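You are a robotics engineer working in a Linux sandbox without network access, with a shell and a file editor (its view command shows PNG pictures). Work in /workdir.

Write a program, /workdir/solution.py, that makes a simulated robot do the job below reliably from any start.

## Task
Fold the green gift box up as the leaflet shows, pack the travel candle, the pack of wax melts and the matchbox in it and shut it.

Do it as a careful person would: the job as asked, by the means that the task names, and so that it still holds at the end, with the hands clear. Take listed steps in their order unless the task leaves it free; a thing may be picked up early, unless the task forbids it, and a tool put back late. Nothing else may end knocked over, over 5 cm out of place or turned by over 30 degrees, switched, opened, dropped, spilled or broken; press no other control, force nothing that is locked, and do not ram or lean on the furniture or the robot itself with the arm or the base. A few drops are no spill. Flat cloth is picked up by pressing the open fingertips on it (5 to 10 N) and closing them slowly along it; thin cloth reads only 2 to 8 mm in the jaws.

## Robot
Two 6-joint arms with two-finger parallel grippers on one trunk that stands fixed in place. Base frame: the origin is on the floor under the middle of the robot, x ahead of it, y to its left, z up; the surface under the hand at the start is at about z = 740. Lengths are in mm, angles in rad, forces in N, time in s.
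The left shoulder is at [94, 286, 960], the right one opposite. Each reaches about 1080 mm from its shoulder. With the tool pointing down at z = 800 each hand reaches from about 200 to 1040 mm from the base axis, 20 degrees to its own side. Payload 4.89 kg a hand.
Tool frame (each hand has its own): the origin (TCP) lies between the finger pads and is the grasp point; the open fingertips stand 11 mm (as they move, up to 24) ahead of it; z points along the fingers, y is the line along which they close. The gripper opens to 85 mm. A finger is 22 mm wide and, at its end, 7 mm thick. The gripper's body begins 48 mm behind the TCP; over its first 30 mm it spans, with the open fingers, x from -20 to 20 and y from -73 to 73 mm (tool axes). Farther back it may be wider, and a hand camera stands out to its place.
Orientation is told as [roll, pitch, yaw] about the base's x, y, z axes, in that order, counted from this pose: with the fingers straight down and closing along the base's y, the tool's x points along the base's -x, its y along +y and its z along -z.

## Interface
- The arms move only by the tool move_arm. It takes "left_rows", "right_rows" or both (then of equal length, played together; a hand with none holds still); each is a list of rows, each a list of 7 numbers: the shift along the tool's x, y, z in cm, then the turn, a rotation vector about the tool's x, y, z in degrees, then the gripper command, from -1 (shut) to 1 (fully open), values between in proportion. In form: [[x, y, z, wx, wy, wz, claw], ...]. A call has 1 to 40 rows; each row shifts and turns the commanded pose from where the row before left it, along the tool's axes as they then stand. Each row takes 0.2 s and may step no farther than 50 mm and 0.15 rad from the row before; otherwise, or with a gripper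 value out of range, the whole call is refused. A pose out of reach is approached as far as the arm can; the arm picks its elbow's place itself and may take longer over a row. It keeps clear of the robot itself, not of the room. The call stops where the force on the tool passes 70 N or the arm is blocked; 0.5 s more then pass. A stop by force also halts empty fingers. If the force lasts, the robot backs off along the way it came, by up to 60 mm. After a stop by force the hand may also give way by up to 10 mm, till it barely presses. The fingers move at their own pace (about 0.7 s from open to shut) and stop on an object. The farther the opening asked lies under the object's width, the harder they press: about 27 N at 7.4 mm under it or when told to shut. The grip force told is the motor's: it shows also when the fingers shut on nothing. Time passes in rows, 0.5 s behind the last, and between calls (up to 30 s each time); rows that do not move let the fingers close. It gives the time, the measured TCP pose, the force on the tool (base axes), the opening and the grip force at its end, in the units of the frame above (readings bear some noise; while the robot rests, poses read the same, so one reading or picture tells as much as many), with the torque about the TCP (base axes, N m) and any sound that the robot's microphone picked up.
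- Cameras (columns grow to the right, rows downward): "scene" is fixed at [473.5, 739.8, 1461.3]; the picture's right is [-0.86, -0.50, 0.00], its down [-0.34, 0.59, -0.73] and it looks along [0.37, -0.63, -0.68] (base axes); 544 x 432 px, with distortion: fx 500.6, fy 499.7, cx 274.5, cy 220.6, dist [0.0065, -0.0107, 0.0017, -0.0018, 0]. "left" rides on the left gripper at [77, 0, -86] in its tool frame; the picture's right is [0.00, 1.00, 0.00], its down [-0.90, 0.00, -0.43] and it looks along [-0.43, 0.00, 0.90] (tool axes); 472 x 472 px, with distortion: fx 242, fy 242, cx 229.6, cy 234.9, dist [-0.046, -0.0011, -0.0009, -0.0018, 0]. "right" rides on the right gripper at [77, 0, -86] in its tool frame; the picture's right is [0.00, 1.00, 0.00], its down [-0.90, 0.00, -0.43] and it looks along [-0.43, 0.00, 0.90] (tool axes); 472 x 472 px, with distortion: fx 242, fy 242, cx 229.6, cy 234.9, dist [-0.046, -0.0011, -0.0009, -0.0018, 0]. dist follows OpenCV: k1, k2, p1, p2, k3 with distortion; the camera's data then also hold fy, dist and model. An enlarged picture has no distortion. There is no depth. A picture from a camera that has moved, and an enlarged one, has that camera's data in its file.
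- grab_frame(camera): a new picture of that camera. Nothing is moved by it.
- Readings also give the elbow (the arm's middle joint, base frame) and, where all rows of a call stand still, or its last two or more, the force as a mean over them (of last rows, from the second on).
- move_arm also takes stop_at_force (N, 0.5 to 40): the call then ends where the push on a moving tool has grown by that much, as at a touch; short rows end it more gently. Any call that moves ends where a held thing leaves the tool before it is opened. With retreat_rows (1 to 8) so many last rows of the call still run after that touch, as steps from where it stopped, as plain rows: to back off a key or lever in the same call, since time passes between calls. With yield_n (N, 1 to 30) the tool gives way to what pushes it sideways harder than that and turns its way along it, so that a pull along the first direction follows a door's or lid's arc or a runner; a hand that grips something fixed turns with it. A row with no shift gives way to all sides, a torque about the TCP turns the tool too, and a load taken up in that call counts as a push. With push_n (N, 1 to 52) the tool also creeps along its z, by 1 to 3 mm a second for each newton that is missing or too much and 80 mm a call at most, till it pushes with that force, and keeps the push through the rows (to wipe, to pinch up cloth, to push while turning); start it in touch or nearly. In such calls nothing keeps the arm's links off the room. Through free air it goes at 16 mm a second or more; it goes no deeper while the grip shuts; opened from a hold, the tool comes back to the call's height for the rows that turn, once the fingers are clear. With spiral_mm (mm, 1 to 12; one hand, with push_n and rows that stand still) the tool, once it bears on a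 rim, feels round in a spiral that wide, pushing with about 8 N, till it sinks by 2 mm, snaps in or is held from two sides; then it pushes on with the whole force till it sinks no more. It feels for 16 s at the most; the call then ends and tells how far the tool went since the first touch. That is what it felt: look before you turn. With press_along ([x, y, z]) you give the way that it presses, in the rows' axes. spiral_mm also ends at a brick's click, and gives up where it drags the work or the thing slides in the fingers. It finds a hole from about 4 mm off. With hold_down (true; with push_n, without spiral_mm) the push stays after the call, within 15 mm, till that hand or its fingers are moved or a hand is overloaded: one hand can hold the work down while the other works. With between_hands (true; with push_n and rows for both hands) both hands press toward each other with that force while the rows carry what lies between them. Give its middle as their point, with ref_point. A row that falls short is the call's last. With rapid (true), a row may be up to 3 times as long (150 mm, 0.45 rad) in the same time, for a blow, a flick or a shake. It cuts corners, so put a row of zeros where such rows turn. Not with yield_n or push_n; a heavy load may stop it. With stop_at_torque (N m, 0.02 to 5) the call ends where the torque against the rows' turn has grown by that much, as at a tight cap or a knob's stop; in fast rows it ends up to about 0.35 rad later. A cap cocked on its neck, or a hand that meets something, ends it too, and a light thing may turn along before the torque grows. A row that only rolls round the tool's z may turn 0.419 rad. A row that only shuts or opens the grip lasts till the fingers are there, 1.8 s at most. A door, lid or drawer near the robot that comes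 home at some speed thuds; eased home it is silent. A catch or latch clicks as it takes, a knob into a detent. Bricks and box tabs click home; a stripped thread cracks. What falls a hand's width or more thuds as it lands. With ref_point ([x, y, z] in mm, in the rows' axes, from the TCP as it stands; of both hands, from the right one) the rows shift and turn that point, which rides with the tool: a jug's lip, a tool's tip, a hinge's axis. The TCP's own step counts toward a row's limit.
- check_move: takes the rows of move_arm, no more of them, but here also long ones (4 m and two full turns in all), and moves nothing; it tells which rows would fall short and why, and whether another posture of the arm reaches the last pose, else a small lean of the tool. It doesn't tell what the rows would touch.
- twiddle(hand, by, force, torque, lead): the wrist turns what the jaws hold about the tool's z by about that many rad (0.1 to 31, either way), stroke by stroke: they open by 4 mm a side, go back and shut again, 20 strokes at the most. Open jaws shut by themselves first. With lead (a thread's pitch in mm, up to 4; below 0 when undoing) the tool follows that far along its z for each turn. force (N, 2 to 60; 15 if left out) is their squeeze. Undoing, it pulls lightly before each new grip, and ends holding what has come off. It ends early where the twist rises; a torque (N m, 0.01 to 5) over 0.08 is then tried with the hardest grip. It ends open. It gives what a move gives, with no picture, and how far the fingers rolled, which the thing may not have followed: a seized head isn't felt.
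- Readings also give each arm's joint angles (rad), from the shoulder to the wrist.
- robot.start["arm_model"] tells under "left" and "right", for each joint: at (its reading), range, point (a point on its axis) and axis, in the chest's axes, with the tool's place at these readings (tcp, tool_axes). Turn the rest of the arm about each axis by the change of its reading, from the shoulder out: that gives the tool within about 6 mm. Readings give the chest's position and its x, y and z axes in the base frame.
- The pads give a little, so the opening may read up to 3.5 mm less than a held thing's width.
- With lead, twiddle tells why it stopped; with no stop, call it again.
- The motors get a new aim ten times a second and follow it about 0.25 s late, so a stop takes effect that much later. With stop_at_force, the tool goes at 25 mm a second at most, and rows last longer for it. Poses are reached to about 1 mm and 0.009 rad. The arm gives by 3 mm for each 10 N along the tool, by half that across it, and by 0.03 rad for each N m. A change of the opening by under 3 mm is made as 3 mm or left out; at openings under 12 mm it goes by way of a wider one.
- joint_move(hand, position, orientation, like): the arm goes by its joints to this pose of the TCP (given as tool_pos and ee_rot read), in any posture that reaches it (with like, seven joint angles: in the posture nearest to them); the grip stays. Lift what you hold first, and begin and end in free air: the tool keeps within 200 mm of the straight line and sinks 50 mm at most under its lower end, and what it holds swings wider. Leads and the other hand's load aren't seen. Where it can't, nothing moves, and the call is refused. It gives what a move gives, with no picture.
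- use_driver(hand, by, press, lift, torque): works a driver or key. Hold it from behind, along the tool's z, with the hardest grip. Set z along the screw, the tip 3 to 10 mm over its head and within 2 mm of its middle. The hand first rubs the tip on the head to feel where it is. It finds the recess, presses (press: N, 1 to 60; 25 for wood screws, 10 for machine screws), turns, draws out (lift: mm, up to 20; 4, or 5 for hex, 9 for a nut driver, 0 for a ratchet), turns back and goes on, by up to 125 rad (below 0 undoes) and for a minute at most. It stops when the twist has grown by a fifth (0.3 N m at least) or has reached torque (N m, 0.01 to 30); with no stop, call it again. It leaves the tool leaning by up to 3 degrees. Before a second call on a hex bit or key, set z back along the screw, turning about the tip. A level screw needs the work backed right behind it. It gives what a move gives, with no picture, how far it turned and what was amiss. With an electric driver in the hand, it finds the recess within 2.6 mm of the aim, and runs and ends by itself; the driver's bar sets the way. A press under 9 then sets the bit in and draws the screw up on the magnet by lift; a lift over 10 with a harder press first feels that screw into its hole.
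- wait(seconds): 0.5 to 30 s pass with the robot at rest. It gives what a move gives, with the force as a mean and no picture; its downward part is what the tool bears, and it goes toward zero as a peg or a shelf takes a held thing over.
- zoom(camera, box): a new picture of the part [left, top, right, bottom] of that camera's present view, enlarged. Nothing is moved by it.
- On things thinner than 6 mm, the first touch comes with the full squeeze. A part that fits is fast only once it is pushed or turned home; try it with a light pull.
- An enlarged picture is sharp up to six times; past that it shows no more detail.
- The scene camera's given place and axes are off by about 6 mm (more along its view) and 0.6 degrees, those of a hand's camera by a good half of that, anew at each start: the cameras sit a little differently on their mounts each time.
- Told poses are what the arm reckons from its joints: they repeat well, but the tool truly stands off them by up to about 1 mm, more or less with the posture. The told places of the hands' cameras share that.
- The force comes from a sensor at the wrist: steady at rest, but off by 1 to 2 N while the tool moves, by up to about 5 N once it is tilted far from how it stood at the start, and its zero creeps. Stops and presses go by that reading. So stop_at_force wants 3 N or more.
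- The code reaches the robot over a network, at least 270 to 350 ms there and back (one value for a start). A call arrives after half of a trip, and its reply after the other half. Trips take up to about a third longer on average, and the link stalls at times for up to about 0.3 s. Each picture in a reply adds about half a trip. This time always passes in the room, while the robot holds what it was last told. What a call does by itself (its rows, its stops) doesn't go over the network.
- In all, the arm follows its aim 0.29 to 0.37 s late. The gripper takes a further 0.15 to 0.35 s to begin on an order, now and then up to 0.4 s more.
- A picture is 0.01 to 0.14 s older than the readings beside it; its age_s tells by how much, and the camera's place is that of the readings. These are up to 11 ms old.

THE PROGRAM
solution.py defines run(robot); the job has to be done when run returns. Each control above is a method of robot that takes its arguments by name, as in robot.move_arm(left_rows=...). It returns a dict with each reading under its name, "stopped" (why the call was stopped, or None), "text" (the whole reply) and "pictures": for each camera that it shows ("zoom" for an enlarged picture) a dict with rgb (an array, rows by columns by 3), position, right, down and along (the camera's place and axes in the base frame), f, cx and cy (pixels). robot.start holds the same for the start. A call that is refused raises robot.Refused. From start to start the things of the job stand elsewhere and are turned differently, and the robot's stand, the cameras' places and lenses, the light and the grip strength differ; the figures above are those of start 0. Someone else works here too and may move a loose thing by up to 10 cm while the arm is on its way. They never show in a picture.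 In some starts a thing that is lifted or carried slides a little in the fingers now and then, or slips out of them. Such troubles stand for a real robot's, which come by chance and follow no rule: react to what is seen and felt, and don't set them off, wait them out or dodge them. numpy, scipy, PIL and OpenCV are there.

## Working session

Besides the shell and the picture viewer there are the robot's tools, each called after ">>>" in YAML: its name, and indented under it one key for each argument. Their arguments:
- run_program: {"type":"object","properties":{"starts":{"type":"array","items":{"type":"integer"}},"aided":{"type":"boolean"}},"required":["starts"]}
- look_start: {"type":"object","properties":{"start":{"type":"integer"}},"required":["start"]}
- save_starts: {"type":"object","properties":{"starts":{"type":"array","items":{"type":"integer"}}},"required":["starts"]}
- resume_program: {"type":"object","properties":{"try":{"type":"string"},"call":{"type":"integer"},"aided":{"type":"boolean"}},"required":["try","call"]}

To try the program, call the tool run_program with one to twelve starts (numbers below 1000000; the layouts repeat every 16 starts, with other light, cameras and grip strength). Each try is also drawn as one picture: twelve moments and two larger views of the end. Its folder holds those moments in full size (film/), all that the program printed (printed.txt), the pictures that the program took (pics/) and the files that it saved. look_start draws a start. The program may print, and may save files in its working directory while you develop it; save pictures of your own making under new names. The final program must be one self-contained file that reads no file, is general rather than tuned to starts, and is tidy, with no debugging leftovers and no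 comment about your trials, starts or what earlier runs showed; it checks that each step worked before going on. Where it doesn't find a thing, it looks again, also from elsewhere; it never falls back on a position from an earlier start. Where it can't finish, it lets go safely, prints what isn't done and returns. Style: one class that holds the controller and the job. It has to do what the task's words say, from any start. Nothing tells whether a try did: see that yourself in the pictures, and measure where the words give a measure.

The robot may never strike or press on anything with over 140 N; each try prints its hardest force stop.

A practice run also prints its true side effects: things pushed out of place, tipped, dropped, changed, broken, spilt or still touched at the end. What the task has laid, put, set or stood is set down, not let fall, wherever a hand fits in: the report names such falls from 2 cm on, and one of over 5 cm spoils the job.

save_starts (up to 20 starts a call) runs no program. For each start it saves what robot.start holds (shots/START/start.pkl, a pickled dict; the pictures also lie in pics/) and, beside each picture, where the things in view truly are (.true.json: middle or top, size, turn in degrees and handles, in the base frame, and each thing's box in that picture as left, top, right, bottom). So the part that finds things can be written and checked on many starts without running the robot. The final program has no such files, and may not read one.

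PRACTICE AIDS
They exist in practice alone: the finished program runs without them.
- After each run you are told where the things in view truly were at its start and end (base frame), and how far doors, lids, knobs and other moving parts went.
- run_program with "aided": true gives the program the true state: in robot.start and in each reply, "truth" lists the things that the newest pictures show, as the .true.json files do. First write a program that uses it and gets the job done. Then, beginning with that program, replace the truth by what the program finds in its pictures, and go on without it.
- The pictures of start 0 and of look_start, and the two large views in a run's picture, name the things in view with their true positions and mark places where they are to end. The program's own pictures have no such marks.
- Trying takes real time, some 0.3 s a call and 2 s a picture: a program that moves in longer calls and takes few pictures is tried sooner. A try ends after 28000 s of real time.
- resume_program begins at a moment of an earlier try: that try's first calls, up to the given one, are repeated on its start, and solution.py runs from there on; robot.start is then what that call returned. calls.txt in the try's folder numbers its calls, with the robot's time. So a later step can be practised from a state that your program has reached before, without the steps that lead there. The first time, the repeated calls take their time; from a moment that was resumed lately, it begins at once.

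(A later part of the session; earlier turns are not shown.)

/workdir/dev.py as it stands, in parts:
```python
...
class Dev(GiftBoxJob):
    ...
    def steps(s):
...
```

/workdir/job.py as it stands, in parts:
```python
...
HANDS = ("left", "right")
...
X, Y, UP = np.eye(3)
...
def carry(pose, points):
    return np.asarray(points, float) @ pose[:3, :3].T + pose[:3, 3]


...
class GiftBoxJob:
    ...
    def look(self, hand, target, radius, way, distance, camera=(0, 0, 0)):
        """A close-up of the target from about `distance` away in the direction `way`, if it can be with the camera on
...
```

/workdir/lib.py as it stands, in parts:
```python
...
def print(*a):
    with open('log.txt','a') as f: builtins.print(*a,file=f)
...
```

```bash
cd /workdir; sed -n '/=== 5/,$p' runs/036_start8/log.txt | cut -c1-150; tail -22 runs/036_start13/log.txt | cut -c1-190; grep -h "drag\|fit" runs/036_start3/log.txt runs/036_start13/log.txt | grep -B1 -A1 drag | cut -c1-110 | grep -v "^--"
```

```text
=== 5 pack the things: call 190 t=565
   spot[192] True candle [-2.5  3.3]
[195] set_jaw<take L o=56.4 candle@1020,212,753,-23,0
[196] take<put_aside L candle@1020,212,788,-23,0
[197] travel<put_aside L candle@979,198,788,-23,0
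[198] set_down<put_aside L candle@979,198,761,-23,0
[199] set_down<put_aside L STOP in row 8 (left hand): the force on the tool changed by candle@980,199,753,-23,0
   spot[203] False candle [-0.7 -0.5]
   spot[205] True candle [ 0.8 -2. ]
   spot[207] False candle [ 0.8 -2. ]
   spot[209] True candle [-0.7  1. ]
   spot[211] False candle [-0.7  1. ]
   spot[213] True candle [ 0.8 -1. ]
   spot[215] False candle [ 0.8 -1. ]
   spot[217] True candle [-1.7  1. ]
   spot[219] False candle [-1.7  1. ]
   spot[221] True candle [ 0.8 -1.5]
   spot[223] False candle [ 0.8 -1.5]
   spot[225] True candle [-0.3  1.1]
   spot[227] False candle [-0.3  1.1]
   spot[229] True candle [0.1 0.9]
FAIL RuntimeError('the travel candle does not get into the box') ['g:62', 'pack_things:1307']
[164] raise_side_wall<fold_side_walls R Ro=87
[166] raise_side_wall<fold_side_walls R Ro=48
[168] set_jaw<withdraw L F=84
   fit[172] 2v q=0.95 err 0.1,0.4,0.6 B 66/65 LID -1/-1 F 86/84 Ro 50/48
[175] set_jaw<grip_card L o=2.0 Lbe=90
[176] fold_side_walls<_run_code L B=87
[177] roll_inner_wall<fold_side_walls R Ri=13 Ro=90 Rt=73
[178] roll_inner_wall<fold_side_walls R Ri=45 Rt=98
[179] roll_inner_wall<fold_side_walls R Rbe=92 Rfe=90 Ri=48 Rt=100
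[180] roll_inner_wall<fold_side_walls R Ri=56
[181] roll_inner_wall<fold_side_walls R Ri=108 Rt=72
[182] roll_inner_wall<fold_side_walls R Ri=96 Rt=84
[183] set_jaw<roll_inner_wall R o=6.5 
[188] set_jaw<grip_card R o=6.5 
[192] raise_side_wall<fold_side_walls R box@569,-336,816,-106,54
[194] raise_side_wall<fold_side_walls R box@559,-375,741,-106,0
   fit[197] 2v q=0.94 err 0.7,0.4,0.6 Lo 28/nan B 87/87 LID 0/-0
[198] travel<raise_side_wall L STOP in row 9 (left hand): the arm was blocked (forearm on  !the left forearm leant on something, up to 18 N 
FAIL RuntimeError('the left hand was stopped in row 9 (left hand): the arm was blocked (forearm on something outside); the commanded pose is now the measured one') ['g:62', 'fold_side_walls:
[199] set_jaw<withdraw L !the left forearm leant on something, up to 15 N 
[200] withdraw<stand_clear L !the left forearm leant on something, up to 14 N 
[201] set_jaw<withdraw R Ri=94
   fit[7] 2v q=0.67 err 2.4,-2.7,-0.5
[11] press<drag L F=[-1.8  0.3  7.5] 
[12] press<drag L F=[-3.6 -0.2  8.3] box@852,159,741,41,0
   fit[16] 2v q=0.99 err 4.0,1.8,-0.7
[19] press<drag L F=[-3.3  0.5  7.3] 
[20] press<drag L F=[-2.3  1.7  7.2] box@875,127,741,6,0
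   fit[24] 2v q=1.01 err 3.1,5.0,-0.6
[27] press<drag L F=[-2.8  0.7  9. ] 
[28] press<drag L F=[-3.6 -1.4  9.4] box@831,219,741,-66,0
   fit[32] 2v q=1.00 err -3.2,0.0,-0.3
[35] press<drag L F=[-2.7  0.6  9.5] 
[36] press<drag L F=[ 3.  -0.4  6.7] box@759,205,741,-99,0
   fit[40] 2v q=1.00 err -2.3,-1.4,-0.8
[43] press<drag L F=[-3.1  0.4  8.3] 
[44] press<drag L F=[2.3 2.1 7.7] box@669,136,741,-93,0
   fit[48] 2v q=1.00 err -3.4,-1.4,-0.5
   fit[7] 2v q=0.76 err 5.1,-1.2,-0.4
[43] press<drag R F=[-1.9  0.3  7.9] 
[44] press<drag R F=[ 3.4 -2.6  8.3] box@590,-444,741,-84,0
   fit[48] 2v q=0.99 err 2.7,4.2,0.0
[51] press<drag R F=[-0.6  0.6  8.4] 
[52] press<drag R F=[ 2.  -3.   7.6] box@602,-377,741,-134,0
   fit[56] 2v q=1.00 err 3.8,1.4,0.2
[59] press<drag R F=[-1.1  0.2  8.2] 
[60] press<drag R box@651,-240,741,-133,0
   fit[64] 2v q=1.00 err 2.2,0.9,-0.2
[67] press<drag R F=[-0.8  0.1  8. ] 
[68] press<drag R F=[-1.  -3.8  9. ] box@659,-218,741,-134,0
   fit[72] 2v q=1.00 err 1.7,1.3,-0.5
```

```bash
cd /workdir; ls runs/036_start13/film; cat sheet; tail -5 runs/036_start13/calls.txt; python3 - <<'E'
import glob,cv2,numpy as np,pickle
f=sorted(glob.glob('/workdir/runs/036_start8/v_*_thing.pkl'),key=lambda s:int(s.split('_')[-2]))
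ims=[]
for p in f[-4:]:
    v=pickle.load(open(p,'rb'))[0][0]; ims.append(cv2.resize(v['rgb'][...,::-1],(400,400)))
cv2.imwrite('/tmp/b.png',np.hstack(ims))
E
```

```text
00_0s.png
01_25s.png
02_50s.png
03_84s.png
04_108s.png
05_138s.png
06_180s.png
07_226s.png
08_298s.png
09_400s.png
10_498s.png
11_591s.png
#!/usr/bin/env python3
import sys,glob,cv2,numpy as np
d=sorted(glob.glob('/workdir/runs/*'))[-1]
n=int(sys.argv[1]) if len(sys.argv)>1 else 4; kind=sys.argv[2] if len(sys.argv)>2 else 'zoom'
f=sorted(glob.glob(d+f'/pics/*{kind}.png'))[-n:]
w=2 if n<=4 else 3
S=(500,400) if n<=4 else (400,320)
ims=[cv2.putText(cv2.resize(cv2.imread(x),S),x.split('/')[-1][:3],(4,20),0,.7,(0,255,255),2) for x in f]
while len(ims)%w: ims.append(ims[0]*0)
cv2.imwrite('/tmp/a.png',np.vstack([np.hstack(ims[i:i+w]) for i in range(0,len(ims),w)]))
198 583.3 s move_arm
199 585.6 s move_arm
200 587.2 s move_arm
201 589.3 s move_arm
202 590.9 s move_arm
```

View /workdir/runs/036_start13/film.png

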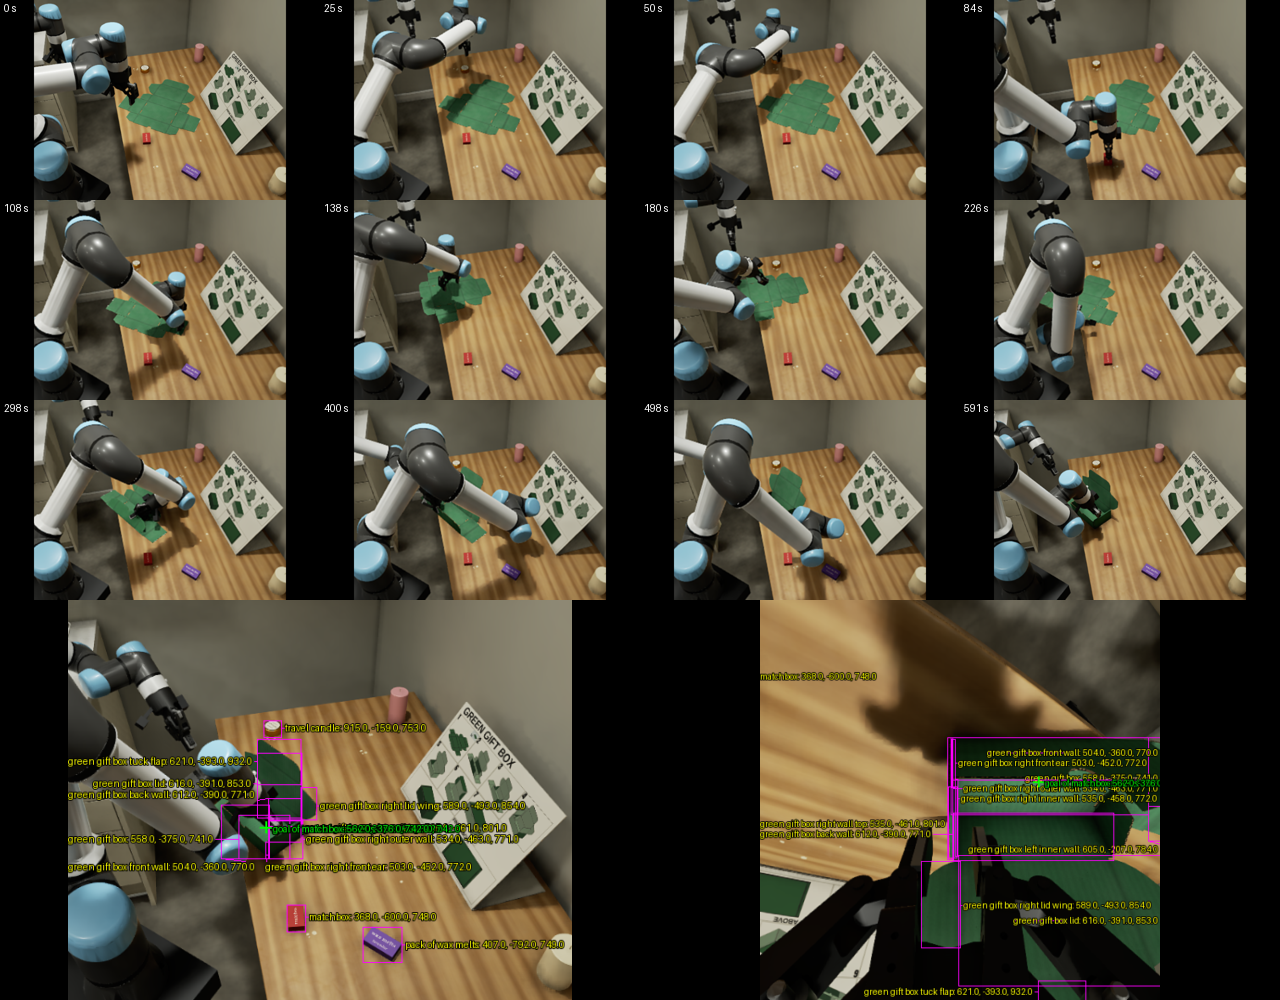

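View /tmp/b.png

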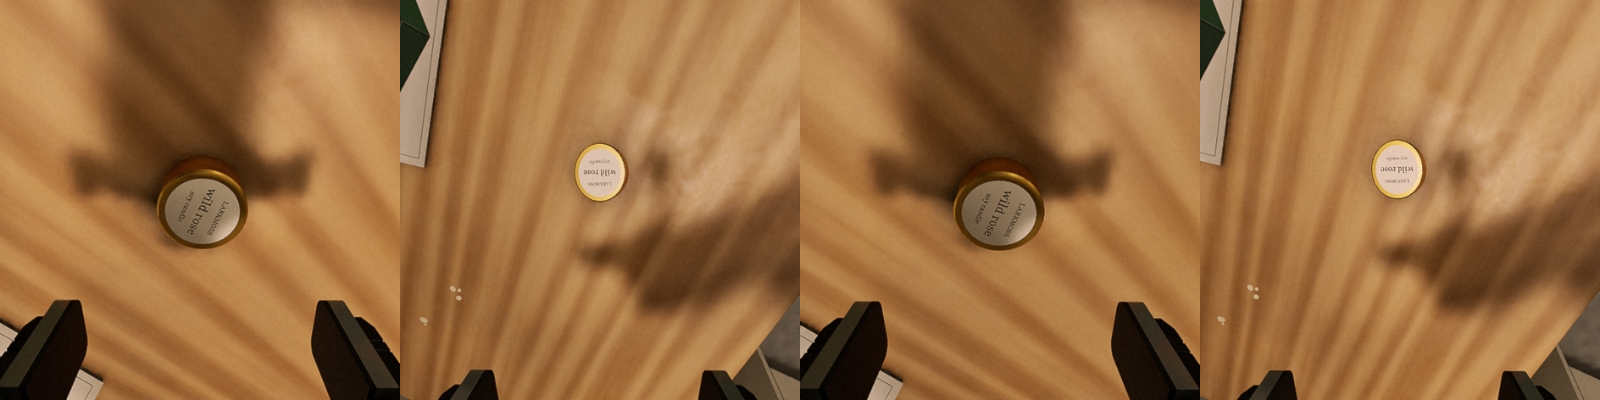

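```bash
cd /workdir
cat > solution.py <<'E'
import sys; sys.path.insert(0,'/workdir')
from dev import *
def run(robot):
    j=Dev(robot,until=1); j.steps()[0][1]()
    mid=j.ends.mean(); V=[]
    for k,(eye,tg) in enumerate([((-100,-250,450),(-550,-450,150)),((-150,0,400),(-550,-450,150)),((-250,-150,600),(-600,-450,200)),((0,-400,400),(-550,-450,150))]):
        e=carry(j.table,np.add(eye,(mid,0,0))); t=carry(j.table,np.add(tg,(mid,0,0)))
        for h in HANDS:
            v=j.look(h,t,3000,e-t,np.linalg.norm(e-t),UP)
            if v: V.append({k:x for k,x in v.items() if k!='colour'}); break
    pickle.dump((V,j.table,j.ends),open('cab.pkl','wb'))
E
```

```text
(no output)
```

>>> run_program:
  starts: [13,3]
  aided: true

```text
start 13: the program ran to its end; ended at 41 s after 17 calls; force stops 0; side effects: none; picture: runs/037_start13/film.png
truly, at the start (base frame, mm): green gift box middle [639.0, -489.0, 741.0], turned -83.0 degrees; travel candle middle [901.0, -233.0, 753.0], turned 76.0 degrees; green gift box inside top [643.0, -489.0, 742.0], turned -83.0 degrees; pack of wax melts middle [407.0, -792.0, 749.0], turned -95.0 degrees; matchbox middle [459.0, -533.0, 748.0], turned 36.0 degrees; green gift box front wall middle [556.0, -499.0, 741.0], turned to 0.0 degrees (shut 90.0, open 0.0); green gift box left inner wall middle [617.0, -306.0, 741.0], turned to 0.0 degrees (shut 90.0, open 0.0); green gift box left front ear middle [544.0, -388.0, 741.0], turned to -0.0 degrees (shut 90.0, open 0.0); green gift box left wall top middle [621.0, -337.0, 741.0], turned to 0.0 degrees (shut 90.0, open 0.0); green gift box right front ear middle [570.0, -610.0, 741.0], turned to -0.0 degrees (shut 90.0, open 0.0); green gift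 box left outer wall middle [625.0, -369.0, 741.0], turned to -0.0 degrees (shut 90.0, open 0.0); green gift box right outer wall middle [653.0, -610.0, 741.0], turned to -0.0 degrees (shut 90.0, open 0.0); green gift box left back ear middle [707.0, -369.0, 741.0], turned to 0.0 degrees (shut 90.0, open 0.0); green gift box right wall top middle [657.0, -642.0, 741.0], turned to 0.0 degrees (shut 90.0, open 0.0)
truly, at the end (base frame, mm): green gift box middle [639.0, -489.0, 741.0], turned -83.0 degrees; travel candle middle [901.0, -233.0, 753.0], turned 76.0 degrees; green gift box inside top [643.0, -489.0, 742.0], turned -83.0 degrees; pack of wax melts middle [407.0, -792.0, 749.0], turned -95.0 degrees; pillar candle middle [530.0, -1124.0, 795.0], turned 135.0 degrees; green gift box right front ear middle [570.0, -610.0, 741.0], turned to -0.0 degrees (shut 90.0, open 0.0); green gift box right inner wall middle [660.0, -673.0, 741.0], turned to 0.0 degrees (shut 90.0, open 0.0)
truly, parts that move: green gift box front wall turns from 90 (shut) to 0 (open) degrees: 0 at the start, 0 to 0 on the way, 0 at the end; green gift box left inner wall turns from 90 (shut) to 0 (open) degrees: 0 at the start, 0 to 0 on the way, 0 at the end; green gift box left front ear turns from 90 (shut) to 0 (open) degrees: -0 at the start, -0 to -0 on the way, -0 at the end; green gift box left wall top turns from 90 (shut) to 0 (open) degrees: 0 at the start, 0 to 0 on the way, 0 at the end; green gift box right front ear turns from 90 (shut) to 0 (open) degrees: -0 at the start, -0 to -0 on the way, -0 at the end; green gift box left outer wall turns from 90 (shut) to 0 (open) degrees: -0 at the start, -0 to -0 on the way, -0 at the end; green gift box right outer wall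 turns from 90 (shut) to 0 (open) degrees: -0 at the start, -0 to -0 on the way, -0 at the end; green gift box left back ear turns from 90 (shut) to 0 (open) degrees: 0 at the start, 0 to 0 on the way, 0 at the end

start 3: the program ran to its end; ended at 28 s after 15 calls; force stops 0; side effects: none; picture: runs/037_start3/film.png
truly, at the start (base frame, mm): green gift box middle [780.0, 157.0, 741.0], turned 42.0 degrees; travel candle middle [991.0, 484.0, 753.0], turned -35.0 degrees; green gift box inside top [777.0, 160.0, 742.0], turned 42.0 degrees; pack of wax melts middle [1047.0, -182.0, 749.0], turned 122.0 degrees; matchbox middle [910.0, -184.0, 748.0], turned 138.0 degrees; green gift box tuck flap middle [617.0, 340.0, 741.0], turned to -0.0 degrees (shut 90.0, open 0.0); green gift box lid middle [670.0, 281.0, 741.0], turned to -0.0 degrees (shut 90.0, open 0.0); green gift box right lid wing middle [747.0, 351.0, 741.0], turned to 0.0 degrees (shut 90.0, open 0.0); green gift box left lid wing middle [590.0, 212.0, 741.0], turned to -0.0 degrees (shut 90.0, open 0.0); green gift box back wall middle [724.0, 219.0, 741.0], turned to -0.0 degrees (shut 90.0, open 0.0); green gift box right back ear middle [809.0, 292.0, 741.0], turned to 0.0 degrees (shut 90.0, open 0.0); green gift box left back ear middle [642.0, 144.0, 741.0], turned to 0.0 degrees (shut 90.0, open 0.0); green gift box right outer wall middle [870.0, 237.0, 741.0], turned to -0.0 degrees (shut 90.0, open 0.0); green gift box right wall top middle [894.0, 258.0, 741.0], turned to 0.0 degrees (shut 90.0, open 0.0); green gift box left inner wall middle [641.0, 34.0, 741.0], turned to 0.0 degrees (shut 90.0, open 0.0); green gift box right inner wall middle [918.0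, 280.0, 741.0], turned to 0.0 degrees (shut 90.0, open 0.0)
truly, at the end (base frame, mm): green gift box middle [780.0, 157.0, 741.0], turned 42.0 degrees; travel candle middle [991.0, 484.0, 753.0], turned -35.0 degrees; green gift box inside top [777.0, 160.0, 742.0], turned 42.0 degrees; pack of wax melts middle [1047.0, -182.0, 749.0], turned 122.0 degrees; matchbox middle [910.0, -184.0, 748.0], turned 138.0 degrees; green gift box left front ear middle [750.0, 21.0, 741.0], turned to -0.0 degrees (shut 90.0, open 0.0)
truly, parts that move: green gift box tuck flap turns from 90 (shut) to 0 (open) degrees: -0 at the start, -0 to -0 on the way, -0 at the end; green gift box lid turns from 90 (shut) to 0 (open) degrees: -0 at the start, -0 to -0 on the way, -0 at the end; green gift box right lid wing turns from 90 (shut) to 0 (open) degrees: 0 at the start, 0 to 0 on the way, 0 at the end; green gift box left lid wing turns from 90 (shut) to 0 (open) degrees: -0 at the start, -0 to -0 on the way, -0 at the end; green gift box back wall turns from 90 (shut) to 0 (open) degrees: -0 at the start, -0 to -0 on the way, -0 at the end; green gift box right back ear turns from 90 (shut) to 0 (open) degrees: 0 at the start, 0 to 0 on the way, 0 at the end; green gift box left back ear turns from 90 (shut) to 0 (open) degrees: 0 at the start, 0 to 0 on the way, 0 at the end; green gift box right outer wall turns from 90 (shut) to 0 (open) degrees: -0 at the start, -0 to -0 on the way, -0 at the end
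```

```bash
cd /workdir; cat > /tmp/cab.py <<'E'
import sys,glob,pickle; sys.path.insert(0,'/workdir')
from job import *
rows=[]
for n in (13,3):
    V,T,ends=pickle.load(open(glob.glob(f'/workdir/runs/037_start{n}/cab.pkl')[0],'rb'))
    row=[cv2.resize(v['rgb'][...,::-1],(472,472)) for v in V]; print([v['rgb'].shape for v in V])
    while len(row)<4: row.append(row[0]*0)
    rows.append(np.hstack(row))
cv2.imwrite('/tmp/a.png',np.vstack(rows))
E
python3 /tmp/cab.py
```

```text
[(472, 472, 3), (472, 472, 3), (472, 472, 3), (472, 472, 3)]
[(472, 472, 3), (472, 472, 3), (472, 472, 3), (472, 472, 3)]
```

View /tmp/a.png

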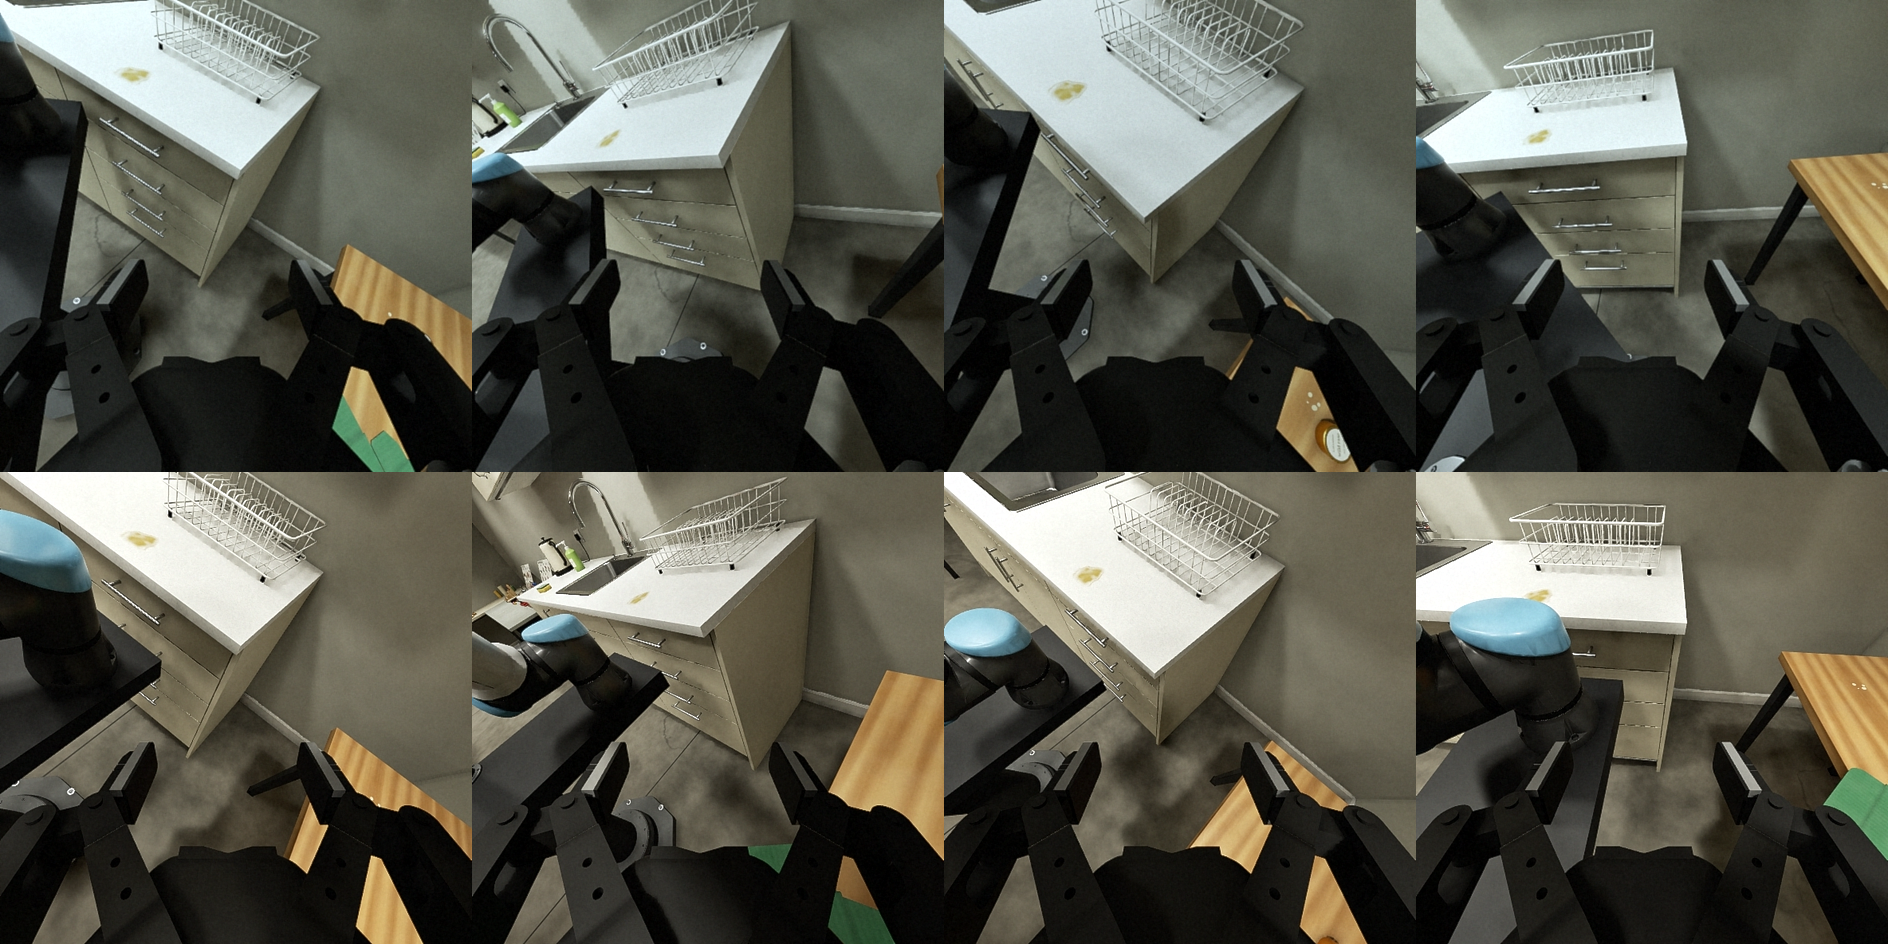

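```bash
cd /workdir; wc -l parts/*.py job.py; ls runs | tail -20
```

```text
   316 parts/a_head.py
   223 parts/b_paths.py
   217 parts/c_move.py
   320 parts/d_see.py
    61 parts/e_plan.py
   203 parts/f_things.py
   320 parts/g_fold.py
    36 parts/z_run.py
  1696 job.py
  3392 total
025_start0
026_start0
027_start0
028_start0
029_start0
030_start0
032_start0
032_start2
033_start1
033_start13
033_start3
033_start8
034_start8
035_start8
036_start1
036_start13
036_start3
036_start8
037_start13
037_start3
```

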